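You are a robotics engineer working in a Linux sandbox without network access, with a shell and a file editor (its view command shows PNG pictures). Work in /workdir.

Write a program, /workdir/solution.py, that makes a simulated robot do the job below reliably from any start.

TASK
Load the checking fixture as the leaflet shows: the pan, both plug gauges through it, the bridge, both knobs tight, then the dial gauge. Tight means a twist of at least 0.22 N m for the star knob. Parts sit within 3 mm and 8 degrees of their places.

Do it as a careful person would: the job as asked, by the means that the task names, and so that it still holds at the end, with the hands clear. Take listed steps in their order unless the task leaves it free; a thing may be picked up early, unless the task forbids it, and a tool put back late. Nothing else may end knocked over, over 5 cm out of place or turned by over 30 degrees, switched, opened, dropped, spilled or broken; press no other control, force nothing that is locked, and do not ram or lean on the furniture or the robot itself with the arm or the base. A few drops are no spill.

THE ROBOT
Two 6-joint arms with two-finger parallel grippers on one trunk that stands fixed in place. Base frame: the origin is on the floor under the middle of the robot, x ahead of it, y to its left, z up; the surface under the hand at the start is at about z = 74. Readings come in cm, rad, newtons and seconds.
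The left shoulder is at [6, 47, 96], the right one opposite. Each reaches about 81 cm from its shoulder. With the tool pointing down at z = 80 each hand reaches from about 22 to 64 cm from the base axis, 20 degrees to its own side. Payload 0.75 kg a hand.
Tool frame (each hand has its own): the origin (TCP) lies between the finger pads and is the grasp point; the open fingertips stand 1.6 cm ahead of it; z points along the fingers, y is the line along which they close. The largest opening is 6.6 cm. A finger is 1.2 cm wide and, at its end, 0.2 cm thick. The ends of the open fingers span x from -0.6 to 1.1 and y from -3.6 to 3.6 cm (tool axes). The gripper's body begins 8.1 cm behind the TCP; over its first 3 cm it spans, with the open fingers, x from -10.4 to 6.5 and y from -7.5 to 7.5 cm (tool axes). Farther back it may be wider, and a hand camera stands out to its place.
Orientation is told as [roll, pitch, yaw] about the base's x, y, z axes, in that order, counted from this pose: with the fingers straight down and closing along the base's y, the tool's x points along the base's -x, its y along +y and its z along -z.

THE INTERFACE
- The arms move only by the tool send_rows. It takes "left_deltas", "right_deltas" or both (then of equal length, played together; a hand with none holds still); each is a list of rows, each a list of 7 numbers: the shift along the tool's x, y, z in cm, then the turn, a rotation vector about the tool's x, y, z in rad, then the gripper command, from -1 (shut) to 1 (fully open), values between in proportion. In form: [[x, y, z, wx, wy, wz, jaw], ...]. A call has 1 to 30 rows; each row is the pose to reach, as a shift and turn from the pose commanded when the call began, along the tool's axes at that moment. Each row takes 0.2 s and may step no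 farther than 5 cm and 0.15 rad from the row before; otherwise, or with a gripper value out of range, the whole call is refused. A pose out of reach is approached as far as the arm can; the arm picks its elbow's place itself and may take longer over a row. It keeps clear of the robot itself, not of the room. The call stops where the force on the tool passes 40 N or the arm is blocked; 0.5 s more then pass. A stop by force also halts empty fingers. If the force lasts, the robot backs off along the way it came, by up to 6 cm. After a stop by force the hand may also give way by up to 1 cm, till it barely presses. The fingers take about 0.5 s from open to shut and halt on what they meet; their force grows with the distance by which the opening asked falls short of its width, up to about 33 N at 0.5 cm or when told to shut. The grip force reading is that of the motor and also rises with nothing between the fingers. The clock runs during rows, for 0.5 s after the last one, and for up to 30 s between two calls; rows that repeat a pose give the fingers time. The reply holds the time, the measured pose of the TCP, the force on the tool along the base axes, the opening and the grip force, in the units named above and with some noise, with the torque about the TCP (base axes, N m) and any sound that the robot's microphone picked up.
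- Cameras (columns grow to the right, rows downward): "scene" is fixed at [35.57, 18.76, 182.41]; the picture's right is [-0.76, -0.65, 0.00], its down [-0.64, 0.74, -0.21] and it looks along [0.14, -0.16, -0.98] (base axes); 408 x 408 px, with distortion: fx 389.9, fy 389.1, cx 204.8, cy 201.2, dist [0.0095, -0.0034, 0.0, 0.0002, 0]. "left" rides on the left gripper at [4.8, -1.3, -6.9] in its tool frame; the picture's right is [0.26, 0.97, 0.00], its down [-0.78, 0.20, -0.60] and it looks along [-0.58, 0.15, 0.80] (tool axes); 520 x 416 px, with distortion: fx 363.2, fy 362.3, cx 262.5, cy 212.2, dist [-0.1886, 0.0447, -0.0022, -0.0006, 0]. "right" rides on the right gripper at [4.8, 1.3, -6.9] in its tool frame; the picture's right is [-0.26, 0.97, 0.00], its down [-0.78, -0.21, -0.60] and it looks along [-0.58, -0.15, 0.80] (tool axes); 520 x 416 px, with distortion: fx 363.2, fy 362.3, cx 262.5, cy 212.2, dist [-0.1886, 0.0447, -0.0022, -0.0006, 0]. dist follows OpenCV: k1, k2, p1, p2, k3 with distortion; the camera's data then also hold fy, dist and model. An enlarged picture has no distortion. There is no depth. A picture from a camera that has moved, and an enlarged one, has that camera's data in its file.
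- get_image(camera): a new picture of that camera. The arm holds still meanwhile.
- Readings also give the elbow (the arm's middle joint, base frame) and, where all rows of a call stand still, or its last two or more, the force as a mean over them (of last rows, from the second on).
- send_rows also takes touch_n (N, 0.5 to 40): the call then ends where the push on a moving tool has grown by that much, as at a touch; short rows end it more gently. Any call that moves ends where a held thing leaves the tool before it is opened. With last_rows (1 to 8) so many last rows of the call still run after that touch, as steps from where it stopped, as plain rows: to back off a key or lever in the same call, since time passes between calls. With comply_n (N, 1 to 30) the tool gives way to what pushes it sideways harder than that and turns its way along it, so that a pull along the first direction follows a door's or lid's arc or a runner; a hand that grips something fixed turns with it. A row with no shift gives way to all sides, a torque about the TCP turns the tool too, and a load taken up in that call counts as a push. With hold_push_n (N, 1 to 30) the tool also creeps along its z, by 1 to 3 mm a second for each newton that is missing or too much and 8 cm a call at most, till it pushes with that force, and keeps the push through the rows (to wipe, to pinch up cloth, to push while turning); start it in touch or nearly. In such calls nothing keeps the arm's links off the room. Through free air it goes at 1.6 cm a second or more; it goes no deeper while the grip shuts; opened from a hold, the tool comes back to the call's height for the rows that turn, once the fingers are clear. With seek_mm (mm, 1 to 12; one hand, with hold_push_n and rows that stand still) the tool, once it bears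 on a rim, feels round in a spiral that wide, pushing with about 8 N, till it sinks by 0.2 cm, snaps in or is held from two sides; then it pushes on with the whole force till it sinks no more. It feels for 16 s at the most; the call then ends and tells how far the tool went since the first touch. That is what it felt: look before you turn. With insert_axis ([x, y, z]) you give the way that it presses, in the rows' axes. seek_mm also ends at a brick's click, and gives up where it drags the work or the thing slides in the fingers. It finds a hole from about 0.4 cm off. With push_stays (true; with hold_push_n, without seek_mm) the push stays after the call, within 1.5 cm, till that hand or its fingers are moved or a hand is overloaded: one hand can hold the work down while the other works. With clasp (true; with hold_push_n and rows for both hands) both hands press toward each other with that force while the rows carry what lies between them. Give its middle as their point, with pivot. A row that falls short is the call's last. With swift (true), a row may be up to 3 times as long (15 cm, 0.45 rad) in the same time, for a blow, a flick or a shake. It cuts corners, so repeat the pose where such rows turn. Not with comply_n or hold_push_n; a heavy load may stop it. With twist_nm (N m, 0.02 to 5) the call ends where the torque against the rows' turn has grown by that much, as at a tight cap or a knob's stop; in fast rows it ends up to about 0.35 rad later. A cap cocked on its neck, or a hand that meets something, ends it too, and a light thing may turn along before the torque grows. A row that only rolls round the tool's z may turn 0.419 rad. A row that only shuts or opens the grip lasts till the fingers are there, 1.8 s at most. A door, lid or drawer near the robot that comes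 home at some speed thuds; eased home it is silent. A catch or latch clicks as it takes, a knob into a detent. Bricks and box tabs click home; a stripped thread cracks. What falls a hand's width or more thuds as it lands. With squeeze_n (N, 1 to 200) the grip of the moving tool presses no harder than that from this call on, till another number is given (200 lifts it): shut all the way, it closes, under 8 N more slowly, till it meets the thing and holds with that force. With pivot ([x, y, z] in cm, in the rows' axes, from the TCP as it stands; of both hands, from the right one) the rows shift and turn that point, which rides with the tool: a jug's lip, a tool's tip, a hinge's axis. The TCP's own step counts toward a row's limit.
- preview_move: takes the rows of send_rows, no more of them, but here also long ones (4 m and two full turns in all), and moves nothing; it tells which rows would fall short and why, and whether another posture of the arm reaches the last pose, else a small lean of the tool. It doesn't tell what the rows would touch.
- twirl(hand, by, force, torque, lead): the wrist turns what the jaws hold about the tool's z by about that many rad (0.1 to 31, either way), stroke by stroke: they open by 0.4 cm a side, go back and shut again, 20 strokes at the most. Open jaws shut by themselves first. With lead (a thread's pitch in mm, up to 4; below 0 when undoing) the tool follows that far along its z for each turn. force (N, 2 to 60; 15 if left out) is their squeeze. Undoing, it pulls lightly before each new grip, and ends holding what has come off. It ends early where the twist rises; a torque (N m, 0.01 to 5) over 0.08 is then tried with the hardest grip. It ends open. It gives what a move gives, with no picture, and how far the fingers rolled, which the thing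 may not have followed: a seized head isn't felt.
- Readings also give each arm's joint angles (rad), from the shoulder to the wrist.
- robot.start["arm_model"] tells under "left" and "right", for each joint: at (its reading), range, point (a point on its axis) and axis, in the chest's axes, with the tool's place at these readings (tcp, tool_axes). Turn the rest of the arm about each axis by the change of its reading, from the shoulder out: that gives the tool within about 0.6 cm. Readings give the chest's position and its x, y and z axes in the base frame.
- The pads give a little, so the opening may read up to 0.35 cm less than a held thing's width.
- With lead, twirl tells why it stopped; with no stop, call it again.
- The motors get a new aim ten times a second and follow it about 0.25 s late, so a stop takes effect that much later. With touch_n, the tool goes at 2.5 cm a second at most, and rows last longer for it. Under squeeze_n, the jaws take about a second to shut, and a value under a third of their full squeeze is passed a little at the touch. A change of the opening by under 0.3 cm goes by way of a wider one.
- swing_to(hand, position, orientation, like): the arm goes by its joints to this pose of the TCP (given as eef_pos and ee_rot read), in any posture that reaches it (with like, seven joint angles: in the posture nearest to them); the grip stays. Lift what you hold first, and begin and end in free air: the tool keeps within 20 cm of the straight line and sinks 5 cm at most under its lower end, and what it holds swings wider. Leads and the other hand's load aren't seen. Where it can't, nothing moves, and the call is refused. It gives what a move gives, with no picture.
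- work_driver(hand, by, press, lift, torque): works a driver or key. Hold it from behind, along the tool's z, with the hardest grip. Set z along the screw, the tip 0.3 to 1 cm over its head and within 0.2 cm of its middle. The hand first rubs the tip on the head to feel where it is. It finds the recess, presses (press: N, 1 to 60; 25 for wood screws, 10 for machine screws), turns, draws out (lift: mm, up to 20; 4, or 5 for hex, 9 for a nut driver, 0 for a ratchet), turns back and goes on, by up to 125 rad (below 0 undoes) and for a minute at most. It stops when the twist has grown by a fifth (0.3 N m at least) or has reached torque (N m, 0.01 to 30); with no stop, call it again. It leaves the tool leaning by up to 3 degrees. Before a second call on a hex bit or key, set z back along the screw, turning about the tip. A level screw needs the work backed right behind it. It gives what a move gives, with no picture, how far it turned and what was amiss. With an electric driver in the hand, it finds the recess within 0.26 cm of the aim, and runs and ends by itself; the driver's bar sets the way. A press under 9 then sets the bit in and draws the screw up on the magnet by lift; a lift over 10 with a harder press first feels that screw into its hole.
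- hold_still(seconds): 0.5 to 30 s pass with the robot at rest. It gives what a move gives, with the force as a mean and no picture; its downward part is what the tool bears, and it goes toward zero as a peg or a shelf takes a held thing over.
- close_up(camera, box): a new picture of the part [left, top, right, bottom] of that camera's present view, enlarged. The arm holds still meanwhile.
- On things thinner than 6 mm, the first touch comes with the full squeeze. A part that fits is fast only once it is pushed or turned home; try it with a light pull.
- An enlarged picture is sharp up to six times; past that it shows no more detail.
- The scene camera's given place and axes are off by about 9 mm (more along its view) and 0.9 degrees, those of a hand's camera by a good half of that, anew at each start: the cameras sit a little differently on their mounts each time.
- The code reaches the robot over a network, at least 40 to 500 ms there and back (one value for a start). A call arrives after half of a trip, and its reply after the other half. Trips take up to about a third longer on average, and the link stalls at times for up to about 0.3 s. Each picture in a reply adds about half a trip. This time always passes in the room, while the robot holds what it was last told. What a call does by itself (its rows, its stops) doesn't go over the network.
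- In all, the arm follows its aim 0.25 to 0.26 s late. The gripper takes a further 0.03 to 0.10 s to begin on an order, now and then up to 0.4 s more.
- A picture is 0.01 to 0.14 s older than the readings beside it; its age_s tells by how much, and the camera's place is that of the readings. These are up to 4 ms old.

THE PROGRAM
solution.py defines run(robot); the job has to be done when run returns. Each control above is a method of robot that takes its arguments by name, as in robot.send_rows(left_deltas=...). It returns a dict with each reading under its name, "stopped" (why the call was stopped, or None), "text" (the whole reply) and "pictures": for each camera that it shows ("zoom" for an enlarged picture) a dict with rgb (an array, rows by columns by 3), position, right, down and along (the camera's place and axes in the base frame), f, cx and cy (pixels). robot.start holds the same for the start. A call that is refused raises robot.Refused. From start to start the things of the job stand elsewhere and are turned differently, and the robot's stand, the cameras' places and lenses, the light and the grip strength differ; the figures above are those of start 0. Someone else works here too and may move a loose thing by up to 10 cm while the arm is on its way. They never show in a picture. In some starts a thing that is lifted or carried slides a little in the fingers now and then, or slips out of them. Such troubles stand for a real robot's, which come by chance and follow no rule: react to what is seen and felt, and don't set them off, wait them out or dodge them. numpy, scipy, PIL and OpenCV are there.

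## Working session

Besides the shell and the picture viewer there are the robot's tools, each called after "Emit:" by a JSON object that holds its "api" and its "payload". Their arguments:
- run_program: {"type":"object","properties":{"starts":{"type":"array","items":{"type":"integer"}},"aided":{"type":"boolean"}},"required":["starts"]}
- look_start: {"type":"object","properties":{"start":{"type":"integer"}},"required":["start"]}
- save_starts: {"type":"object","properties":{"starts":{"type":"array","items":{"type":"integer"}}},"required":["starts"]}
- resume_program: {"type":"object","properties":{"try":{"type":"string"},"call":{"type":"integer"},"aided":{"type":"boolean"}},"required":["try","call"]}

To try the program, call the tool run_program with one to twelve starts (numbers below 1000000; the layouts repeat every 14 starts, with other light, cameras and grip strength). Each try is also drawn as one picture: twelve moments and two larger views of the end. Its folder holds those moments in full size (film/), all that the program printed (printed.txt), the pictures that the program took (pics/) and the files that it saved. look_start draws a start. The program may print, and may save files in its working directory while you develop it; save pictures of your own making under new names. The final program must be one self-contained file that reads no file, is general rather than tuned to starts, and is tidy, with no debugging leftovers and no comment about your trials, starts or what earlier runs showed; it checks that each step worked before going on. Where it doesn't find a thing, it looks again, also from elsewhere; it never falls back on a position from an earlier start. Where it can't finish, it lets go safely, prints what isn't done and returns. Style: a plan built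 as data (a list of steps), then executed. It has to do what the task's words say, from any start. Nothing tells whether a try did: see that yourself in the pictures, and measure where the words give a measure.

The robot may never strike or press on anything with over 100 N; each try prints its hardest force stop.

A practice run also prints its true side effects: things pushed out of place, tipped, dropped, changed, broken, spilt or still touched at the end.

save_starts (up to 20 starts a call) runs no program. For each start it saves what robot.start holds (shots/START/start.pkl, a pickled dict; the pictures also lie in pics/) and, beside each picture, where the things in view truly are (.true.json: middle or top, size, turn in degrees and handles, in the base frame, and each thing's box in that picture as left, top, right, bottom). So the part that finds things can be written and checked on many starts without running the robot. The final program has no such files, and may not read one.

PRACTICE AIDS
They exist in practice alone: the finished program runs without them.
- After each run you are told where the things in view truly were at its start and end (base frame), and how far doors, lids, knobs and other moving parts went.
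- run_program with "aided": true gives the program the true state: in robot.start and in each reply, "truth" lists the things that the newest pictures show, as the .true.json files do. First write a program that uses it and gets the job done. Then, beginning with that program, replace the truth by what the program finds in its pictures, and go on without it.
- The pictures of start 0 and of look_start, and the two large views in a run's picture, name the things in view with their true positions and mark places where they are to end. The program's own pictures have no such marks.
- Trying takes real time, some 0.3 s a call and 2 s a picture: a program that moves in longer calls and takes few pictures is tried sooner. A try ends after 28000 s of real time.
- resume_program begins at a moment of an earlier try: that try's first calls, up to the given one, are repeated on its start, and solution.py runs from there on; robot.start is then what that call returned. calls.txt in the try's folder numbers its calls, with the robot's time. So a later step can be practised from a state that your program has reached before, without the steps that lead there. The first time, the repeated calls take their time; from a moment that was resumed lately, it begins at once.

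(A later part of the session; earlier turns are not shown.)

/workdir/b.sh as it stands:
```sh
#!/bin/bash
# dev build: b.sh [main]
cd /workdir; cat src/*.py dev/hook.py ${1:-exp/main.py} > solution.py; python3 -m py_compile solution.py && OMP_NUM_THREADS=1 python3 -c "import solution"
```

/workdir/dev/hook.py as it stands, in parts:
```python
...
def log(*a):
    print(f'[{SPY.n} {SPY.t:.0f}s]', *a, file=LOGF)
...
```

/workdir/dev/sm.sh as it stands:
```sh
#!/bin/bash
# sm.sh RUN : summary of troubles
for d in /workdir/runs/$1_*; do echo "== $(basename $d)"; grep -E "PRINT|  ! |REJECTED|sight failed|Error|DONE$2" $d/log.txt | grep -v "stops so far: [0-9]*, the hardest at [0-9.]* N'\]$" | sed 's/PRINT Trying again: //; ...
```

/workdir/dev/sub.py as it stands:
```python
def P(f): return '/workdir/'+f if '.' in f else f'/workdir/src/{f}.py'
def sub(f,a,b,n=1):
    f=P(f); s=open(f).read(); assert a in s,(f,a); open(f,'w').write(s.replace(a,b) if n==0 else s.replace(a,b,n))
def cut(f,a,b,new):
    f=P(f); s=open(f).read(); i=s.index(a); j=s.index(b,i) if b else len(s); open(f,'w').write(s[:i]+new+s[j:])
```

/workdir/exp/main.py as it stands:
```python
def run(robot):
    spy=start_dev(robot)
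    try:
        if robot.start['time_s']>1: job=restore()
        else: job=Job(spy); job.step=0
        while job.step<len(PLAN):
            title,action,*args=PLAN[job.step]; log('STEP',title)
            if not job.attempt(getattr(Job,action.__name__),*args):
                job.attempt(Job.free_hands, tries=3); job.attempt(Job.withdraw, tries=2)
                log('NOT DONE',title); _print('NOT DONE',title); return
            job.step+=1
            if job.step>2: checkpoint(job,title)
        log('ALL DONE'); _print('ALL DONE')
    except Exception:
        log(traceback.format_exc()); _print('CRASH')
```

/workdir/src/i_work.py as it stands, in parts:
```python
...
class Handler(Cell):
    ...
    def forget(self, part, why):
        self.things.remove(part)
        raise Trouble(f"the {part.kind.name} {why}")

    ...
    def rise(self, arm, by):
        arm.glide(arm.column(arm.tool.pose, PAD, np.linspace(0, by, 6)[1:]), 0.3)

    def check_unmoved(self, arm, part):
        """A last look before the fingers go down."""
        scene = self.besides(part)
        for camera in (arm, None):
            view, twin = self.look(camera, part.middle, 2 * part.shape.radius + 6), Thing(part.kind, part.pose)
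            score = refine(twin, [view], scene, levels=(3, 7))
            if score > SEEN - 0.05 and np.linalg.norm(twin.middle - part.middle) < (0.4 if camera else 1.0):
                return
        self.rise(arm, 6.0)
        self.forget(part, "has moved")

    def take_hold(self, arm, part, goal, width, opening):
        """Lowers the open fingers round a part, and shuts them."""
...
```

```bash
cd /workdir && cat src/g_cell.py
```

```text
# ---------------------------------------------------------------- the cell: looking, finding, travelling
LOOSE = (BRIDGE, PAN, ROUND_PLUG, SQUARE_PLUG, KNOB, KNOB, DIAL)
CAMERA_DOUBT = (0.1, 0.1, 0.1, 0.003, 0.003, 0.003)


def lens_of(picture):
    """A camera's data, with the size of its pictures and its colour cast."""
    chroma = View(picture["rgb"], 1.0, (0, 0), None).chroma.reshape(-1, 2)
    greys = chroma[np.abs(chroma).max(1) < max(0.25, np.quantile(np.abs(chroma).max(1), 0.2))]
    data = {key: value for key, value in picture.items() if key != "rgb"}
    return data | {"size": np.array(picture["rgb"].shape[1::-1]), "tint": np.median(greys, 0)}


class Cell:
    """What is known of the bench, with the means to learn more and to move the arms over it."""

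    def __init__(self, robot):
        self.robot = robot
        self.lenses = {name: lens_of(picture) for name, picture in robot.start["pictures"].items()}
        self.overhead = Body(None, camera_pose(self.lenses["scene"]))
        self.arms = [Arm(robot, name) for name in HANDS]
        self.stand = Thing(STAND)
        self.place_stand(margin=3.0)
        self.things, self.fixture = [self.stand], None
        self.false_leads, self.failed_grips = [], []

    def place_stand(self, margin):
        left, right = (arm.shoulder for arm in self.arms)
        self.stand.local = pose(frame(EZ, left - right), (left + right) / 2 + margin * EX)

    def other(self, arm):
        return self.arms[arm is self.arms[0]]

    def nearest_arm(self, point):
        return min(self.arms, key=lambda arm: np.linalg.norm(arm.shoulder - point))

    def besides(self, *things):
        return [t for t in self.things if t not in things]

    def obstacles(self):
        return self.things + [Body(BENCH)]

    # pictures
    def look(self, arm, point=None, span=None):
        """A view from an arm's camera (None: from overhead), enlarged to span cm about a point if one is given."""
        name, camera = (arm.name, arm.camera) if arm else ("scene", Body(parent=self.overhead))
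        lens = self.lenses[name]
        corner, size = np.zeros(2), lens["size"]
        if point is not None:
            p = apply(inv(camera.pose), point)
            depth = max(p[2], 1.0)
            spread = min(p[:2] @ p[:2] / depth ** 2, 1.5)
            distortion = 1 + lens["dist"][0] * spread + lens["dist"][1] * spread ** 2
            uv = p[:2] / depth * distortion * lens["f"] + [lens["cx"], lens["cy"]]
            size = np.round(size * np.clip(span * lens["f"] / depth / size[1], 1 / 6, 1))
            corner = np.clip(np.round(uv - size / 2), 0, lens["size"] - size)
        box = [int(n) for n in (*corner, *(corner + size))]
        zoom = self.robot.close_up(camera=name, box=box)["pictures"]["zoom"]
        arms = [b for a in self.arms for b in (a.bodies()[:2] if a is arm else a.bodies())]
        return View(zoom["rgb"], zoom["f"], (zoom["cx"] - 0.5, zoom["cy"] - 0.5), camera, lens["tint"], arms)

    def anchor(self, views, *others):
        """Corrects the cameras of views by what they show of the fixture, and of other things in known places."""
        for view in views:
            fit([(view, body) for body in (self.fixture, *others)], self.things, {view.camera: CAMERA_DOUBT})
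        return views

    def viewpoints(self, arm, target, distances, slopes):
        """Postures that show the arm's camera a target above the fingers: joint angles, eyes and costs, roll last."""
        turns, rolls = np.arange(18) * np.pi / 9, np.arange(12) * np.pi / 6
        far, slope, turn, roll = np.meshgrid(distances, np.radians(slopes), turns, rolls, indexing="ij")
        angles = np.stack([turn, np.pi / 2 + slope, roll], -1).reshape(-1, 3)
        cameras = np.tile(np.eye(4), (len(angles), 1, 1))
        cameras[:, :3, :3] = Rotation.from_euler("ZYZ", angles).as_matrix()
        cameras[:, :3, 3] = target - cameras[:, :3, 2] * far.reshape(-1, 1)
        tools = cameras @ pose(rot(-0.25 * EX)) @ inv(arm.mount)
        return arm.joints(tools).reshape(-1, 12, 6), cameras[::12, :3, 3], arm.strain(tools).reshape(-1, 12)

    def go_and_see(self, arm, body, distances, slopes, unlike=(), toward=None, room=2.5):
        """Takes an arm's camera to where it sees a body well, from another side than the eyes in unlike do."""
        target = body.middle
        postures, eyes, cost = self.viewpoints(arm, target, distances, slopes)
        cost += sum(0.12 * np.abs(postures - q).max(-1) for q in (arm.q, arm.q if toward is None else toward))
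        postures, cost = postures[np.arange(len(cost)), cost.argmin(1)], cost.min(1)
        for eye in unlike:
            cost += 2.0 * (unit(eyes - target) @ unit(eye - target)) ** 4
        points = apply(body.pose, body.shape.points[::1 + len(body.shape.points) // 60])
        screens = self.besides(body) + self.other(arm).bodies()
        best, least = None, np.inf
        for i in np.argsort(cost):
            if cost[i] >= least:
                break
            if (self.room(arm, postures[i], self.obstacles()) < 2.5
                    or self.room(arm, postures[i], self.reach_of(self.other(arm)), room) < room):
                continue
            hidden = cast(screens, eyes[i], unit(points - eyes[i]))[0] < np.linalg.norm(points - eyes[i], axis=1) - 0.3
            if cost[i] + 2.5 * hidden.mean() < least:
                best, least = postures[i], cost[i] + 2.5 * hidden.mean()
        if best is not None and np.abs(best - arm.q).max() > 0.06:
            self.travel(arm, best, give_way=self.other(arm).held is body)
            arm.rest()
        return best is not None

    # travelling
    def reach_of(self, arm):
        return arm.bodies() + ([arm.held] if arm.held else [])

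    def room(self, arm, q, obstacles, most=3.0):
        """How near an arm in a posture, and what it holds, come to obstacles."""
        movers = arm.bodies(q)
        if arm.held:
            movers.append(Body(arm.held.shape, arm.tool_at(q) @ inv(arm.tool.pose) @ arm.held.pose))
        return room_between(movers, [b for b in obstacles if b is not arm.held], most)

    def way(self, arm, goal, obstacles):
        """A path of joint angles to a goal that clears the obstacles and rises no higher than need be."""
        count = int(np.abs((goal - arm.q) * [60, 60, 40, 20, 20, 12]).sum() / 4) + 2
        line = np.linspace(arm.q, goal, count)
        heights = np.array([arm.tool_at(q)[2, 3] for q in line]) - TABLE
        order = np.argsort(np.arange(count) * 0.618 % 1)
        for margin in (2.2, 1.2, 0.3):
            for floor in (0, 6, 9, 12, 15, 19, 24, 30, 38):
                path = [arm.raised(q, max(0.0, floor - h)) for q, h in zip(line, heights)]
                if all(self.room(arm, path[i], obstacles, margin) >= margin for i in order):
                    return [*path, goal]
        raise Trouble(f"the {arm.name} arm finds no free way")

    def travel(self, arm, goal, give_way=False):
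        """Takes an arm to a posture; the other arm makes way unless this one is to."""
        other = self.other(arm)
        if not arm.aim_known:
            if self.room(arm, arm.q, self.obstacles(), 6.0) < 6.0:
                arm.glide([arm.raised(arm.q, 6.0)])
            arm.renew_aim()
        path = self.way(arm, goal, self.obstacles() + (self.reach_of(other) if give_way else []))
        if not give_way and any(self.room(arm, q, self.reach_of(other), 3.5) < 3.5 for q in path):
            self.park(other)
        arm.glide(path, 0.7 if arm.held else 1.0)

    def park(self, arm):
        """Takes an arm out to its own side, off the bench's working area."""
        side = np.sign(arm.shoulder[1])
        q = arm.chain.inverse(pose(rot(EZ * side * 1.1) @ np.diag([-1.0, 1, -1]), (16.5, 67 * side, TABLE + 28)))
        if np.abs(q - arm.q).max() > 0.1:
            self.travel(arm, q, give_way=True)

    # finding
    def sightings(self, kind, overview, arm, propped=False):
        """Follows up the clues to a kind of thing in an overview: for each a closer view, a score and a pose."""
        for cue, anchor, size in kind.cues:
            span = 2 * (kind.shape.radius + np.linalg.norm(kind.shape.centre - anchor) + kind.leeway)
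            for uv in clues(overview, self.things, cue, size, 8 if cue == "odd" and size < 3 else 3):
                spot = overview.on_level(uv, TABLE + anchor[2])
                view = self.look(arm, spot, span)
                yield view, *search(kind, [view], self.things, view.project(spot), anchor, propped)

    def find(self, kind, overview, arm=None):
        """Takes note of the best sighting of a kind of thing that an overview leads to. Tells whether there is one."""
        best, found = SEEN, []
        for propped in (False, True) if kind in (PAN, BRIDGE) else (False,):
            for view, score, place in self.sightings(kind, overview, arm, propped) if best < LIKELY else ():
                thing = Thing(kind, place)
                score -= 0.1 * sum(k is kind and np.linalg.norm(at - thing.middle) < 3 for k, at in self.false_leads)
                if score > best and is_new(thing, view, self.things):
                    best, found = score, [thing]
                if best > SURE:
                    break
        self.things += found
        return bool(found)

    def missing(self):
        kinds = [LEAFLET, RACK, *LOOSE]
        for thing in self.things:
            if thing.kind in kinds:
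                kinds.remove(thing.kind)
        return kinds

    def overviews(self):
        """Views of the bench, each a greater effort than the one before, with the arm that took it (None: overhead)."""
        yield self.look(None), None
        for arm in self.arms:
            self.park(arm)
        yield self.look(None), None
        middle = self.fixture.pose[1, 3] if self.fixture else 0.0
        lanes = middle + np.array([0, -24, 24, -48, 48])
        for y, x in product(lanes, (34, 60)):
            yield self.look(None, np.array([x, y, TABLE]), 36.0), None
        for y, x in product(lanes, (40, 60, 21)):
            spot = np.array([x, y, TABLE])
            arm = self.nearest_arm(spot)
            if self.go_and_see(arm, Body(KNOB.shape, pose(p=spot)), (28, 34), (45, 60, 75)):
                yield self.look(arm), arm

    def survey(self, needed=LOOSE):
        """Looks for the parts that aren't accounted for, until the needed kinds are."""
        for overview, arm in self.overviews():
            for kind in self.missing():
                self.find(kind, overview, arm)
            if not any(kind in needed for kind in self.missing()):
                return
        raise Trouble("can't find the " + " and the ".join(kind.name for kind in self.missing()))

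    def find_fixture(self):
        """Finds the fixture and what stands by it. All places are counted from the fixture as it is found here."""
        for arm in sorted(self.arms, key=lambda a: -abs(a.tool.pose[1, 3])):
            self.park(arm)
        for overview, arm in self.overviews():
            fits = [register(view, place, 3.0) for view, _, place in self.sightings(FIXTURE, overview, arm)]
            score, fixture, _ = best_of(fits + [(0.0, None, None)])
            if score > SEEN:
                break
        else:
            raise Trouble("can't find the fixture")
        self.things, self.fixture = [self.stand, fixture], fixture
        self.overhead.local = register(self.look(None, fixture.middle, 38.0), fixture.pose, 1e-3)[2]
        overview = self.look(None)
        for kind in self.missing():
            self.find(kind, overview)

    # calibrating
    def sight(self, arm, rough):
        """Learns an arm's errors from a look at the fixture and at its own fingers. Tells whether the look was good."""
        view, fixture = self.look(arm), self.fixture
        handle = Body(None, arm.camera.pose)
        arm.tool.attach(handle)
        start, tried, coarse = handle.local, [], view.shrunk(6)
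        for roll in (-0.07, 0.0, 0.07) if rough else ():
            handle.local = start @ pose(rot(EZ * roll))
            (u, v), score = slide(coarse, [fixture], self.things, 20)
            tried.append((score, handle.local @ pose(rot(np.array([v, -u, 0]) / coarse.f * 0.9))))
        handle.local = best_of(tried + [(0.0, start)])[1]
        for by, reaches in ((6, (5, 3)), (3, (6, 4)), (1, (6, 4, 3)))[0 if rough else 1:]:
            told = fit([(view.shrunk(by), fixture)], self.things, {handle: (3, 3, 3, 0.1, 0.1, 0.1)}, reaches)
        good = agreement([view], fixture, self.things) > SEEN
        if good:
            arm.sightings.append((arm.reading, handle.local, weigh(told, [0.02] * 3 + [0.001] * 3)))
        if good and not rough:
            fingers = [b for b in view.arms if b.parent is arm.tool]
            free = {arm.camera: (0.5, 0.5, 0.5, 0.01, 0.01, 0.01)}
            for by in (3, 1):
                told = fit([(view.shrunk(by), f) for f in fingers], self.things, free, (6, 4))
            if min(agreement([view], f, self.things) for f in fingers) > SEEN:
                arm.sightings.append((None, arm.camera.local, weigh(told, [0.03] * 3 + [0.003] * 3)))
        arm.calibrate()
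        return good

    def calibrate(self, hand):
        """Shows a hand's camera the fixture from postures as unlike as may be."""
        arm = self.arms[HANDS.index(hand)]
        postures, _, cost = self.viewpoints(arm, self.fixture.middle, (24, 30), (40, 55, 72))
        postures, taken, good = postures[cost < 0.6], [], 0
        scale = np.array([2, 1, 1, 1, 1.5, 0.6])
        while good < 7:
            if len(taken) >= 14 or not len(postures):
                raise Trouble(f"the {arm.name} hand's camera doesn't make out the fixture")
            if taken:
                merit = np.min([np.linalg.norm((postures - q) * scale, axis=1) for q in taken], 0)
                merit -= 0.15 * np.abs(postures - arm.q).max(1)
            else:
                merit = -np.abs(postures[:, [3, 5]]).sum(1)
            q = postures[merit.argmax()]
            postures = np.delete(postures, merit.argmax(), 0)
            if self.room(arm, q, self.obstacles(), 7.0) >= (7.0 if good < 2 else 4.0):
                self.travel(arm, q)
                arm.rest()
                taken.append(q)
                good += self.sight(arm, rough=good < 3)
        self.place_stand(margin=0.0 if self.other(arm).sightings else 3.0)
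```

```bash
cd /workdir && cat src/h_plan.py; head -30 src/a_base.py
```

```text
# ---------------------------------------------------------------- choosing grips and set-downs
def grip_at(at, closing, lean, depth=0.0):
    """The tool's pose in a part's frame: pads at a point, closing along a level line, leaned about that line."""
    r = rot(unit(closing) * np.radians(lean)) @ frame(-EZ, unit(closing))
    return pose(r, at - r @ (PAD - depth * EZ))


def plug_grips(closing, width, cost):
    return [(grip_at(z * EZ, closing, lean), width, cost + extra + 0.3 * (lean / 60) ** 2)
            for lean in range(-140, 141, 10) for z, extra in ((3.0, 0.0), (3.7, 0.25))]


def knob_grips():
    return [(grip_at(1.45 * EZ, EY, lean), 3.3, 0.5 * min(abs(lean) / 50, 1) ** 2) for lean in range(-160, 161, 10)]


def dial_grips():
    by_case = [(grip_at(5.15 * EZ, EY, lean), 4.2, 0.3 * min(abs(lean) / 60, 1) ** 2) for lean in range(-140, 141, 10)]
    return by_case + [(grip_at(2.8 * EZ, EY, lean), 0.8, 2.0) for lean in range(90, 271, 15)]


def pan_grips():
    holds = [((4.9 * i, y, 1.5), EX, abs(y) * 0.15) for i in SIDES for y in (-2, 0, 2)]
    holds += [((0, 7.4 * i, 1.5), EY, 0.7) for i in SIDES]
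    return [(grip_at(at, closing * j, lean), 0.2, cost + 0.3 * (lean / 40) ** 2)
            for at, closing, cost in holds for j in SIDES for lean in range(-48, 49, 8)]


def bridge_grips(places, slants):
    def grip(y, lean, slant):
        at = np.array([0, y, 0.28 + 0.58 * np.cos(lean) + 0.5 * abs(np.sin(lean)) + 1.7 * abs(slant)])
        return turned(grip_at(at, EX, np.degrees(lean)), EY * slant, at)
    return [(grip(y, lean, slant), 2.6, (y / max(places)) ** 2 + 0.4 * lean ** 2 + 30 * slant ** 2)
            for y in places for lean in np.radians(range(-54, 55, 6)) for slant in slants]


class Handling:
    """How a kind of part may be handled.

    alike are the turns that leave it the same; grips are (tool pose, width, cost); rests are (attitude, cost) for
    setting it down between grips. entry is how far above its seat it meets its guides, and lever how much a turn
    about the vertical moves what they guide. drags are grips that will only do for sliding it over the bench."""

    def __init__(self, alike, grips, entry, lever, rests, drags=()):
        self.alike, self.rests, self.entry, self.lever, self.drags = alike, rests, entry, lever, drags
        self.grips, self.widths, self.costs = (np.array(column) for column in zip(*grips))


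def laid(tilt, turns, cost):
    return [(turn @ tilted(tilt), cost) for turn in turns]


HANDLING = {
    PAN: Handling(spins(1), pan_grips(), entry=1.6, lever=7.0, rests=laid(0, spins(12), 0.0)),
    BRIDGE: Handling(spins(2), bridge_grips(range(-2, 3), [0.0]), entry=2.6, lever=10.6,
                     rests=laid(0, spins(8, np.pi), 0.0),
                     drags=bridge_grips(range(-10, 11, 2), np.linspace(-0.2, 0.2, 5))),
    ROUND_PLUG: Handling(spins(36), plug_grips(EY, 1.78, 0.0), entry=1.2, lever=0.3,
                         rests=laid(0, spins(1), 0.3) + laid(90, spins(12), 0.5)),
    SQUARE_PLUG: Handling(spins(4), plug_grips(EY, 1.65, 0.0) + plug_grips(EX + EY, 2.3, 0.6), entry=1.2, lever=2.0,
                          rests=laid(0, spins(4, np.pi / 2), 0.3) + laid(90, spins(12), 0.2)),
    KNOB: Handling(spins(36), knob_grips(), entry=0.7, lever=0.3,
                   rests=laid(0, spins(1), 0.0) + laid(85, spins(12), 0.5) + laid(97, spins(12), 2.0)),
    DIAL: Handling(spins(36), dial_grips(), entry=3.78, lever=0.3,
                   rests=laid(68, spins(12), 0.3) + laid(85, spins(12), 0.5)),
}
HAND_CORNERS = np.vstack([PALM.points[ConvexHull(PALM.points).vertices], (6.3, 0, -7.8)])


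class Route:
    """Finds the easiest way to get a part to its seat: in one grip, or by way of set-downs on the bench.

    The places are the seat, the set-downs, where the part lies, and poses a little off that for grips in tight spots.
    A choice is a place, an arm, one of the part's like turns and a grip; its clearance is checked only once the
    easiest way makes use of it. With aside, the way has to begin with a set-down."""
    HOP = 1.2
    SLOPPY = np.random.default_rng(0).uniform((-0.25, -0.25, 0.1, -0.12, -0.12, -0.3),
                                              (0.25, 0.25, 0.4, 0.12, 0.12, 0.3), (150, 6))

    def __init__(self, cell, part, seat, aside=False):
        self.cell, self.part, self.handling, self.aside = cell, part, HANDLING[part.kind], aside
        self.walls = cell.besides(part)
        self.grips, self.widths, self.grip_costs = self.handling.grips, self.handling.widths, self.handling.costs
        self.holder = next((a for a, arm in enumerate(cell.arms) if arm.held is part), None)
        if self.holder is not None:
            arm = cell.arms[self.holder]
            self.grips = np.concatenate([self.grips, [inv(part.pose) @ arm.tool.pose]])
            self.widths, self.grip_costs = np.append(self.widths, arm.width + 0.2), np.append(self.grip_costs, 0.0)
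        stations = self.stations()
        sources = [part.pose]
        if self.holder is None and not part.kind.flat:
            offsets = self.SLOPPY * min(self.widths[0] / 1.8, 1.4)
            sources += [shifted(turned(part.pose, off[3:], part.middle), off[:3]) for off in offsets]
        self.places = [seat] + [t for t, _ in stations] + sources
        self.source = 1 + len(stations)
        self.place_costs = np.array([0.0] + [cost + self.HOP for _, cost in stations] + [np.inf] * len(sources))
        self.costs = np.array([[self.estimate(t, arm) for arm in cell.arms] for t in self.places])
        self.costs[self.source + 1:] += 1.0
        self.least = self.costs.min(2)
        self.openings = {}

    def stations(self):
        """Poses and costs for setting the part down on free patches of the bench: for both arms, and for each."""
        def poses_at(spot):
            for attitude, cost in self.handling.rests + makeshifts:
                body = Body(shape, attitude)
                body.local = shifted(attitude, [*(spot - body.middle)[:2], TABLE - body.lowest])
                if room_between([body], self.walls, 2.0) >= 2.0:
                    yield body.local, cost
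        shape, middle = self.part.shape, self.cell.fixture.pose[1, 3]
        makeshifts = [(turn @ pose(self.part.pose[:3, :3]), 6.0) for turn in spins(8) if self.holder is not None]
        spots = np.array([(x, middle + y, TABLE + 0.5) for y in range(-50, 51, 2) for x in range(27, 62, 2)])
        free = np.min([b.shape.distance(apply(inv(b.pose), spots)) for b in self.walls], 0) - np.median(shape.half)
        crowded = np.clip(10 - free, 0, None) / 8 + 100 * (free < 2)
        far = np.array([np.linalg.norm((spots - arm.shoulder)[:, :2], axis=1) for arm in self.cell.arms])
        found = []
        for off in (far.max(0) - 54, far.max(0) - 54, np.abs(far[0] - 50), np.abs(far[1] - 50)):
            for spot in spots[np.argsort(crowded + np.clip(off, 0, None) / 10)[:30]]:
                poses = list(poses_at(spot))
                if poses:
                    found, crowded = found + poses, crowded + 100 * (np.linalg.norm(spots - spot, axis=1) < 5)
                    break
        return found

    def estimate(self, place, arm):
        """Costs of all turns and grips at a place, from the arm's reach and the table alone."""
        tools = place @ self.handling.alike[:, None] @ self.grips
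        slant = np.abs(tools[..., 2, 1])
        lowest = (tools[..., 2, :3] @ HAND_CORNERS.T).min(-1) + tools[..., 2, 3]
        fair = (slant < 0.62) & (tools[..., 2, 2] < -0.15) & (lowest > TABLE + 0.7)
        cost = np.full(slant.shape, np.inf)
        above = pose(p=EZ * (self.handling.entry if place is self.places[0] else 0.5))
        cost[fair] = arm.strain(np.array([tools[fair], above @ tools[fair]]), KILOS.get(self.part.kind, 0.0)).mean(0)
        if place is self.places[0]:
            cost += 2.5 * (1 + tools[..., 2, 2]) ** 2
        if arm.held is self.part:       # a place that the hand has already gone to is kept to
            cost[:, -1] += 0.5 * np.abs((tools[:, -1] - arm.tool.pose)[:, :2] / [1, 1, 1, 8]).max((1, 2)).clip(0.15, 1)
        return cost + self.grip_costs + 6 * slant ** 2 + 0.15 * np.clip(TABLE + 2.5 - lowest, 0, None)

    def tool(self, choice):
        place, _, turn, grip = choice
        return self.places[place] @ self.handling.alike[turn] @ self.grips[grip]

    def hold(self, choice):
        """The tool's pose in the part's frame once the jaws have shut."""
        return self.handling.alike[choice[2]] @ self.grips[choice[3]]

    def check(self, choice):
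        """Adds a choice's want of clearance to its cost, and notes how far the jaws may open there."""
        place, a, _, grip = choice
        arm, tool = self.cell.arms[a], Body(None, self.tool(choice))
        itself = [Body(self.part.shape, shifted(self.places[min(place, self.source)], -EZ * h)) for h in range(3)]
        solids = arm.bulk(tool) + arm.limbs(arm.joints(tool.local))
        bulk = room_between(solids, [*self.walls, Body(BENCH), itself[0]], 2.0)
        best, opening = -np.inf, OPEN
        for spare in (0.9, 0.6, 0.35) if bulk > 0.5 else ():
            fingers = fingers_of(tool, self.widths[grip] + 2 * spare)
            room = min(room_between(fingers, self.walls, 0.8), room_between(fingers, itself, 0.8),
                       8 * (min(f.lowest for f in fingers) - TABLE - 0.08))
            if room > best:
                best, opening = room, self.widths[grip] + 2 * spare
            if room > spare - 0.3 or room < -0.6:
                break
        self.openings[choice] = opening
        failures = sum(np.less(gap(tool.local, failed), (2.0, 0.3)).all() for failed in self.cell.failed_grips)
        usable = best > 0.05 and failures < 3
        self.costs[choice] += 0.3 * (2.0 - bulk) + 4.0 * (0.8 - best) ** 2 + failures ** 2 if usable else np.inf
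        self.least[place, a, grip] = self.costs[place, a, :, grip].min()

    def easiest(self):
        """The cost and the choices (pick, put, pick, put ...) of the way that is easiest as far as is known."""
        def choice(place, a, grip):
            return int(place), int(a), int(self.costs[place, a, :, grip].argmin()), int(grip)
        count = len(self.handling.grips)
        onward = np.where(np.arange(len(self.places)) == 0, 0.0, np.inf)
        for _ in range(3):
            held = (self.least + onward[:, None, None]).min(0)
            onward[1:] = ((self.least + held)[..., :count].min((1, 2)) + self.place_costs)[1:]
        onward[0] = np.inf if self.aside else 0.0
        held = (self.least + onward[:, None, None]).min(0)
        place, choices = self.source + (self.least[self.source:] + held)[..., :count].min((1, 2)).argmin(), []
        total = (self.least[place] + held)[:, :count].min() if self.holder is None else held[self.holder, count]
        while place and np.isfinite(total):
            if choices or self.holder is None:
                held = (self.least + onward[:, None, None]).min(0)
                a, grip = np.unravel_index((self.least[place] + held)[:, :count].argmin(), (2, count))
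                choices.append(choice(place, a, grip))
            else:
                a, grip = self.holder, count
            place = (self.least[:, a, grip] + onward).argmin()
            choices.append(choice(place, a, grip))
            onward[0] = 0.0
        return total, choices

    def first(self):
        """The first choice of the easiest way with room enough all along; None if there is no way."""
        while True:
            self.total, choices = self.easiest()
            unchecked = [c for c in choices if c not in self.openings]
            if not unchecked:
                return choices[0] if choices else None
            self.check(unchecked[0])
"""Loads the checking fixture: the pan, both plug gauges, the bridge, both knobs tight, then the dial gauge.

Every thing has a solid model whose edges are fitted to the cameras' pictures. The fixture is found first and serves
to calibrate both arms. Each part is then looked at closely, picked up (and set down for another grip where it lies
the wrong way), measured in the fingers, lowered into its seat and seen to sit there. PLAN, at the end, lists the steps.
"""
from itertools import product

import cv2
import numpy as np
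from scipy import ndimage
from scipy.spatial import ConvexHull
from scipy.spatial.transform import Rotation

# ---------------------------------------------------------------- geometry (cm, rad)
EX, EY, EZ = np.eye(3)
HANDS = ("left", "right")


def unit(v):
    v = np.asarray(v, float)
    return v / (np.linalg.norm(v, axis=-1, keepdims=True) + 1e-12)


def rot(v):
    return cv2.Rodrigues(np.asarray(v, float).reshape(3, 1))[0]


def rotvec(m):
    v = np.array([m[2, 1] - m[1, 2], m[0, 2] - m[2, 0], m[1, 0] - m[0, 1]]) / 2
```

```bash
cd /workdir && cat > /tmp/e.py <<'E'
from sub import *
sub('i_work','''        """A last look before the fingers go down."""
''','''        """A last look before the fingers go down. It isn't heeded where its last alarm has just proved false."""
''')
sub('i_work','''                return
        self.rise(arm, 6.0)
        self.forget(part, "has moved")
''','''                return
        if np.linalg.norm(part.middle - self.last_alarm) > 0.3:
            self.last_alarm = part.middle
            self.rise(arm, 6.0)
            self.forget(part, "has moved")
''')
sub('g_cell','''        self.false_leads, self.failed_grips = [], []
''','''        self.false_leads, self.failed_grips, self.last_alarm = [], [], np.zeros(3)
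''')
E
PYTHONPATH=dev python3 /tmp/e.py; ./b.sh
```

```text
(no output)
```

Emit:
{"api": "run_program", "payload": {"starts": [247,248,249,250,251,252,253,254,255,256,257,258], "aided": true}}

```text
start 247: the program ran to its end; ended at 1913 s after 944 calls; force stops 0; side effects: none; picture: runs/036_start247/film.png
truly, at the start (base frame, cm): cover pan middle [42.8, 24.4, 75.4], turned 73.0 degrees; round plug gauge middle [35.7, 2.1, 76.2], turned -125.0 degrees; square plug gauge middle [65.8, -29.8, 76.2], turned 75.0 degrees; clamp bridge middle [61.9, 36.3, 74.6], turned -86.0 degrees; dial gauge middle [38.2, -6.9, 77.0], turned -109.0 degrees; star knob middle [64.5, 9.9, 75.0], turned -102.0 degrees; star knob middle [46.9, -40.4, 75.2], turned -73.0 degrees
truly, at the end (base frame, cm): cover pan middle [52.0, -1.0, 78.6], turned -90.0 degrees; round plug gauge middle [49.2, 3.5, 78.4], turned -68.0 degrees; square plug gauge middle [54.8, -5.5, 78.4], turned 90.0 degrees; clamp bridge middle [52.0, -1.0, 80.6], turned -90.0 degrees; dial gauge middle [52.0, -1.0, 80.4], turned 121.0 degrees; star knob middle [52.0, 9.6, 82.2], turned -115.0 degrees; star knob middle [52.0, -11.6, 82.2], turned -39.0 degrees
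ALL DONE

start 248: the program ran to its end; ended at 1308 s after 782 calls; force stops 0; side effects: none; picture: runs/036_start248/film.png
truly, at the start (base frame, cm): cover pan middle [34.5, 30.0, 75.4], turned 57.0 degrees; round plug gauge middle [36.2, -27.9, 76.2], turned -164.0 degrees; square plug gauge middle [50.3, -18.4, 76.2], turned 149.0 degrees; clamp bridge middle [65.4, 28.5, 74.6], turned -35.0 degrees; dial gauge middle [64.8, -32.6, 75.3], turned -114.0 degrees; star knob middle [61.6, -18.7, 75.0], turned -6.0 degrees; star knob middle [39.7, -18.5, 75.0], turned 89.0 degrees
truly, at the end (base frame, cm): cover pan middle [52.0, -1.0, 78.6], turned -90.0 degrees; round plug gauge middle [49.2, 3.5, 78.4], turned -90.0 degrees; square plug gauge middle [54.8, -5.5, 78.4], turned -180.0 degrees; clamp bridge middle [52.0, -1.0, 80.6], turned -90.0 degrees; dial gauge middle [52.0, -1.0, 80.4], turned 166.0 degrees; star knob middle [52.0, -11.6, 82.2], turned -99.0 degrees; star knob middle [52.0, 9.6, 82.2], turned -147.0 degrees
ALL DONE

start 249: the program ran to its end; ended at 1157 s after 760 calls; force stops 0; side effects: none; picture: runs/036_start249/film.png
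truly, at the start (base frame, cm): cover pan middle [37.3, 15.4, 75.4], turned -4.0 degrees; round plug gauge middle [38.9, -21.0, 76.2], turned 65.0 degrees; square plug gauge middle [64.2, -23.7, 76.2], turned 2.0 degrees; clamp bridge middle [42.7, -3.5, 74.6], turned 9.0 degrees; dial gauge middle [45.7, -43.7, 76.1], turned -91.0 degrees; star knob middle [48.2, -53.6, 76.6], turned 90.0 degrees; star knob middle [41.2, -33.4, 75.0], turned -148.0 degrees
truly, at the end (base frame, cm): cover pan middle [52.0, -21.0, 78.6], turned -90.0 degrees; round plug gauge middle [49.2, -16.5, 78.4], turned -10.0 degrees; square plug gauge middle [54.8, -25.5, 78.4], turned -179.0 degrees; clamp bridge middle [52.0, -20.9, 80.6], turned 90.0 degrees; dial gauge middle [52.1, -20.9, 80.4], turned -38.0 degrees; star knob middle [52.0, -10.4, 82.2], turned -129.0 degrees; star knob middle [52.0, -31.6, 82.2], turned 124.0 degrees
ALL DONE

start 250: the program ran to its end; ended at 1480 s after 793 calls; force stops 0; side effects: none; picture: runs/036_start250/film.png
truly, at the start (base frame, cm): cover pan middle [40.8, 25.6, 75.4], turned -45.0 degrees; round plug gauge middle [38.9, -0.7, 76.2], turned 74.0 degrees; square plug gauge middle [41.8, -31.8, 76.2], turned -96.0 degrees; clamp bridge middle [55.6, 32.7, 74.6], turned -101.0 degrees; dial gauge middle [61.2, -9.7, 76.3], turned -92.0 degrees; star knob middle [58.7, -44.5, 75.0], turned -127.0 degrees; star knob middle [41.6, -13.0, 75.0], turned 124.0 degrees
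truly, at the end (base frame, cm): cover pan middle [52.0, -1.0, 78.6], turned -90.0 degrees; round plug gauge middle [49.2, 3.5, 78.4], turned 129.0 degrees; square plug gauge middle [54.8, -5.5, 78.4], turned 1.0 degrees; clamp bridge middle [52.1, -1.0, 80.6], turned 90.0 degrees; dial gauge middle [52.0, -1.0, 80.4], turned 113.0 degrees; star knob middle [52.0, 9.6, 82.2], turned -28.0 degrees; star knob middle [52.0, -11.6, 82.2], turned 72.0 degrees
ALL DONE

start 251: the program ran to its end; ended at 1706 s after 1014 calls; force stops 0; side effects: none; picture: runs/036_start251/film.png
truly, at the start (base frame, cm): cover pan middle [43.8, 27.4, 75.4], turned 112.0 degrees; round plug gauge middle [47.2, 8.8, 76.2], turned 146.0 degrees; square plug gauge middle [41.5, -5.4, 76.2], turned 8.0 degrees; clamp bridge middle [64.3, 39.9, 74.6], turned 59.0 degrees; dial gauge middle [58.4, -35.0, 76.1], turned -117.0 degrees; star knob middle [59.7, -24.0, 76.6], turned -73.0 degrees; star knob middle [68.7, -32.8, 75.0], turned -87.0 degrees
truly, at the end (base frame, cm): cover pan middle [57.0, 4.0, 78.6], turned -90.0 degrees; round plug gauge middle [54.2, 8.5, 78.4], turned -121.0 degrees; square plug gauge middle [59.8, -0.5, 78.4], turned 90.0 degrees; clamp bridge middle [57.0, 4.0, 80.6], turned -90.0 degrees; dial gauge middle [56.9, 4.0, 80.4], turned 153.0 degrees; star knob middle [57.0, 14.6, 82.2], turned 63.0 degrees; star knob middle [57.0, -6.6, 82.2], turned 157.0 degrees
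ALL DONE

start 252: the program ran to its end; ended at 1633 s after 922 calls; force stops 0; side effects: none; picture: runs/036_start252/film.png
truly, at the start (base frame, cm): cover pan middle [38.1, 19.7, 75.4], turned 51.0 degrees; round plug gauge middle [38.4, -17.1, 76.2], turned -150.0 degrees; square plug gauge middle [71.6, -21.3, 76.2], turned -119.0 degrees; clamp bridge middle [62.3, 34.4, 74.6], turned 80.0 degrees; dial gauge middle [59.0, -28.4, 77.7], turned 121.0 degrees; star knob middle [48.2, -31.8, 75.0], turned -22.0 degrees; star knob middle [48.8, -17.2, 75.0], turned -9.0 degrees
truly, at the end (base frame, cm): cover pan middle [57.0, 4.0, 78.6], turned -90.0 degrees; round plug gauge middle [54.2, 8.5, 78.4], turned -89.0 degrees; square plug gauge middle [59.8, -0.5, 78.4], turned -92.0 degrees; clamp bridge middle [57.1, 3.9, 80.6], turned 90.0 degrees; dial gauge middle [57.1, 4.0, 80.4], turned -93.0 degrees; star knob middle [57.0, 14.6, 82.2], turned 146.0 degrees; star knob middle [57.0, -6.6, 82.2], turned -62.0 degrees
ALL DONE

start 253: the program ran to its end; ended at 1260 s after 766 calls; force stops 0; side effects: none; picture: runs/036_start253/film.png
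truly, at the start (base frame, cm): cover pan middle [45.4, 20.8, 75.4], turned -18.0 degrees; round plug gauge middle [40.7, 4.5, 76.2], turned -67.0 degrees; square plug gauge middle [55.7, -16.0, 76.2], turned 92.0 degrees; clamp bridge middle [55.2, 34.4, 74.6], turned -162.0 degrees; dial gauge middle [43.9, -18.1, 75.3], turned -105.0 degrees; star knob middle [43.1, -29.1, 75.0], turned 146.0 degrees; star knob middle [52.5, -27.4, 76.6], turned -158.0 degrees
truly, at the end (base frame, cm): cover pan middle [52.0, -1.0, 78.6], turned -90.0 degrees; round plug gauge middle [49.2, 3.5, 78.4], turned 31.0 degrees; square plug gauge middle [54.8, -5.5, 78.4], turned 0.0 degrees; clamp bridge middle [52.0, -1.0, 80.6], turned -90.0 degrees; dial gauge middle [52.1, -0.9, 80.4], turned 134.0 degrees; star knob middle [52.0, 9.6, 82.2], turned -93.0 degrees; star knob middle [52.0, -11.6, 82.2], turned 172.0 degrees
ALL DONE

start 254: the program ran to its end; ended at 1630 s after 943 calls; force stops 0; side effects: none; picture: runs/036_start254/film.png
truly, at the start (base frame, cm): cover pan middle [36.1, 15.0, 75.4], turned 77.0 degrees; round plug gauge middle [43.2, -28.3, 76.2], turned -104.0 degrees; square plug gauge middle [38.9, -34.8, 76.2], turned -29.0 degrees; clamp bridge middle [61.0, 29.8, 74.6], turned 7.0 degrees; dial gauge middle [56.0, -24.8, 76.1], turned -41.0 degrees; star knob middle [51.2, -33.7, 76.6], turned 4.0 degrees; star knob middle [61.4, -41.7, 75.6], turned 94.0 degrees
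truly, at the end (base frame, cm): cover pan middle [52.0, -6.0, 78.6], turned -90.0 degrees; round plug gauge middle [49.2, -1.5, 78.4], turned -45.0 degrees; square plug gauge middle [54.8, -10.5, 78.4], turned -180.0 degrees; clamp bridge middle [52.1, -5.9, 80.6], turned -90.0 degrees; dial gauge middle [52.1, -5.9, 80.4], turned 135.0 degrees; star knob middle [52.0, 4.6, 82.2], turned 171.0 degrees; star knob middle [52.0, -16.6, 82.2], turned 171.0 degrees
ALL DONE

start 255: the program ran to its end; ended at 1535 s after 881 calls; force stops 0; side effects: none; picture: runs/036_start255/film.png
truly, at the start (base frame, cm): cover pan middle [37.3, 26.8, 75.4], turned 137.0 degrees; round plug gauge middle [63.1, -28.0, 76.2], turned 139.0 degrees; square plug gauge middle [34.5, -34.6, 76.2], turned -138.0 degrees; clamp bridge middle [45.7, 13.8, 74.6], turned -177.0 degrees; dial gauge middle [45.3, -20.9, 76.3], turned -162.0 degrees; star knob middle [63.0, -43.5, 75.0], turned 54.0 degrees; star knob middle [50.4, -35.4, 76.6], turned 90.0 degrees
truly, at the end (base frame, cm): cover pan middle [52.0, -5.9, 78.6], turned -90.0 degrees; round plug gauge middle [49.2, -1.5, 78.4], turned 143.0 degrees; square plug gauge middle [54.8, -10.5, 78.4], turned 90.0 degrees; clamp bridge middle [52.0, -5.9, 80.6], turned 90.0 degrees; dial gauge middle [52.1, -5.9, 80.4], turned 164.0 degrees; star knob middle [52.0, -16.6, 82.2], turned 28.0 degrees; star knob middle [52.0, 4.6, 82.2], turned -86.0 degrees
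ALL DONE

start 256: the program ran to its end; ended at 1281 s after 805 calls; force stops 0; side effects: none; picture: runs/036_start256/film.png
truly, at the start (base frame, cm): cover pan middle [44.0, 24.3, 75.4], turned 67.0 degrees; round plug gauge middle [36.4, 3.1, 76.2], turned -119.0 degrees; square plug gauge middle [44.7, -30.1, 76.2], turned -124.0 degrees; clamp bridge middle [57.9, 28.8, 74.6], turned -84.0 degrees; dial gauge middle [42.1, -14.8, 75.3], turned -35.0 degrees; star knob middle [61.7, -0.4, 75.2], turned -82.0 degrees; star knob middle [62.0, -33.0, 75.0], turned -145.0 degrees
truly, at the end (base frame, cm): cover pan middle [52.0, -1.0, 78.6], turned -90.0 degrees; round plug gauge middle [49.2, 3.5, 78.4], turned -9.0 degrees; square plug gauge middle [54.8, -5.5, 78.4], turned 90.0 degrees; clamp bridge middle [52.0, -1.1, 80.6], turned -90.0 degrees; dial gauge middle [52.0, -1.0, 80.4], turned 74.0 degrees; star knob middle [52.0, 9.6, 82.2], turned 13.0 degrees; star knob middle [52.0, -11.6, 82.2], turned 171.0 degrees
ALL DONE

start 257: the program ran to its end; ended at 2168 s after 1090 calls; force stops 0; side effects: none; picture: runs/036_start257/film.png
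truly, at the start (base frame, cm): cover pan middle [47.9, 23.6, 75.4], turned 60.0 degrees; round plug gauge middle [62.6, -32.8, 74.9], turned 95.0 degrees; square plug gauge middle [67.2, -25.0, 76.2], turned -20.0 degrees; clamp bridge middle [64.6, 9.3, 74.6], turned 84.0 degrees; dial gauge middle [39.5, -23.7, 75.3], turned 134.0 degrees; star knob middle [53.1, -34.0, 76.6], turned 133.0 degrees; star knob middle [47.2, -45.4, 75.2], turned -7.0 degrees
truly, at the end (base frame, cm): cover pan middle [52.0, -6.0, 78.6], turned -90.0 degrees; round plug gauge middle [49.2, -1.5, 78.4], turned -12.0 degrees; square plug gauge middle [54.8, -10.5, 78.4], turned 0.0 degrees; clamp bridge middle [52.0, -5.9, 80.6], turned -90.0 degrees; dial gauge middle [52.1, -6.0, 80.4], turned -86.0 degrees; star knob middle [52.0, -16.6, 82.2], turned 82.0 degrees; star knob middle [52.0, 4.6, 82.2], turned 130.0 degrees
ALL DONE

start 258: the program ran to its end; ended at 1332 s after 850 calls; force stops 0; side effects: none; picture: runs/036_start258/film.png
truly, at the start (base frame, cm): cover pan middle [44.1, 24.8, 75.4], turned 85.0 degrees; round plug gauge middle [34.1, -26.4, 76.2], turned -8.0 degrees; square plug gauge middle [38.0, -13.9, 76.2], turned -46.0 degrees; clamp bridge middle [59.3, 33.8, 74.6], turned -105.0 degrees; dial gauge middle [59.4, -27.3, 76.1], turned 75.0 degrees; star knob middle [66.4, -32.3, 75.0], turned -87.0 degrees; star knob middle [68.2, -20.0, 75.0], turned -88.0 degrees
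truly, at the end (base frame, cm): cover pan middle [52.0, -1.0, 78.6], turned -90.0 degrees; round plug gauge middle [49.2, 3.5, 78.4], turned 64.0 degrees; square plug gauge middle [54.8, -5.5, 78.4], turned 0.0 degrees; clamp bridge middle [52.0, -1.0, 80.6], turned 90.0 degrees; dial gauge middle [52.0, -1.0, 80.4], turned -133.0 degrees; star knob middle [52.0, 9.6, 82.2], turned 68.0 degrees; star knob middle [52.0, -11.6, 82.2], turned 157.0 degrees
ALL DONE
```

```bash
cd /workdir; dev/sm.sh 036; cat > dev/tn.sh <<'E'
#!/bin/bash
for d in /workdir/runs/$1_*; do grep -h "turned (" $d/log.txt | sed 's/np.float64//' | grep "W[0-9]\|False" | awk -v d=${d##*start} '{printf "%s %.7s %s...", d,$4,$5; for(i=NF-4>6?NF-4:6;i<=NF;i++) printf " %s",$i; print ""}'; done
E
chmod +x dev/tn.sh; dev/tn.sh 036
```

```text
== 036_start247
[830 1706s] the dial gauge gets no nearer to its seat
[944 1912s] ALL DONE
== 036_start248
[782 1308s] ALL DONE
== 036_start249
[132 231s]   ! send_rows stopped in row 2 (right hand): the held thing left the tool
[132 231s] the pan has slipped out
[268 410s] gauge S square [ 64.47 -23.1   81.44] tilt 1.0 score 0.28 change REJECTED
[276 425s] gauge W square [ 54.85 -25.29  82.46] tilt 0.7 score 0.21 change REJECTED
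[320 490s] the bridge has moved
[760 1157s] ALL DONE
== 036_start250
[793 1480s] ALL DONE
== 036_start251
[197 368s]   ! send_rows stopped in row 8 (left hand): the held thing left the tool
[197 368s] the left arm was stopped on its way
[535 938s]   ! send_rows stopped in row 8 (right hand): the held thing left the tool
[535 938s] the right arm was stopped on its way
[1014 1706s] ALL DONE
== 036_start252
[922 1633s] ALL DONE
== 036_start253
[262 451s] the bridge has moved
[323 556s] gauge S bridge [27.24 -4.08 78.72] tilt 0.5 score 0.21 change REJECTED
[382 642s] gauge S star k [ 42.22 -28.16  79.58] tilt 0.4 score 0.30 change REJECTED
[766 1260s] ALL DONE
== 036_start254
[321 564s]   ! send_rows stopped in row 10 (right hand): the held thing left the tool
[321 564s] the right arm was stopped on its way
[943 1630s] ALL DONE
== 036_start255
[881 1535s] ALL DONE
== 036_start256
[236 417s] gauge W square [55.38 -5.25 82.21] tilt 0.7 score 0.22 change REJECTED
[805 1281s] ALL DONE
== 036_start257
[87 217s] the round plug gauge has moved
[147 357s] the bridge was hemmed in
   x2
[1090 2168s] ALL DONE
== 036_start258
[850 1332s] ALL DONE
247 ((-0.08 True)... 128:7 74:-24T W2:41 W2:43 W5:47
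247 ((-0.04 True)... 99:-28T W19:43 W8:43 W1:47
248 ((-0.09 True)... 128:7 76:-26T W5:40 W8:46 W8:41
248 ((-0.05 True)... 94:-28T W19:41 W32:43 W5:45
249 ((-0.08 True)... 128:6 67:-26T W2:42 W1:47 W1:49
249 ((-0.04 True)... 81:-14T W39:40 W1:43 W5:44
250 ((-0.09 True)... 128:4 79:-9T W12:41 W15:42 W1:42
250 ((-0.04 True)... 97:-28T W29:42 W2:46 W5:40
251 ((-0.14 True)... 127:31 129:-4T W107:45 W108:49 W108:47
251 ((-0.02 True)... 34:-24T W5:41 W8:43 W15:44
252 ((-0.16 True)... 129:37 35:-20T W55:44(w2.88) W98:40 W96:38
252 ((-0.04 True)... 36:-24T W12:43 W43:42 W29:42
253 ((-0.08 True)... 128:8 67:-16T W5:43 W5:41 W8:42
253 ((-0.04 True)... 101:-27T W29:41 W5:42 W8:48
254 ((-0.07 True)... 128:7 110:-17T W2:44 W2:41 W2:45
254 ((-0.11 True)... 147:15 43:-15T W52:42(w2.86) W87:50 W62:47(w2.83)
255 ((-0.08 True)... 128:4 111:-22T W12:48 W15:49 W1:47
255 ((-0.06 True)... 115:-20T W74:63 W34:58 W4:62
256 ((-0.08 True)... 128:5 68:-27T W5:43 W2:47 W4:50
256 ((-0.03 True)... 81:-28T W29:43 W2:42 W2:41
257 ((-0.07 True)... 128:5 58:-21T W5:43 W2:44 W1:46
257 ((-0.07 True)... 124:-31T W67:57 W45:63 W19:59
258 ((-0.10 True)... 128:1 79:-10T W15:42 W15:43 W18:44
258 ((-0.04 True)... 103:-28T W22:41 W5:41 W2:40
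```

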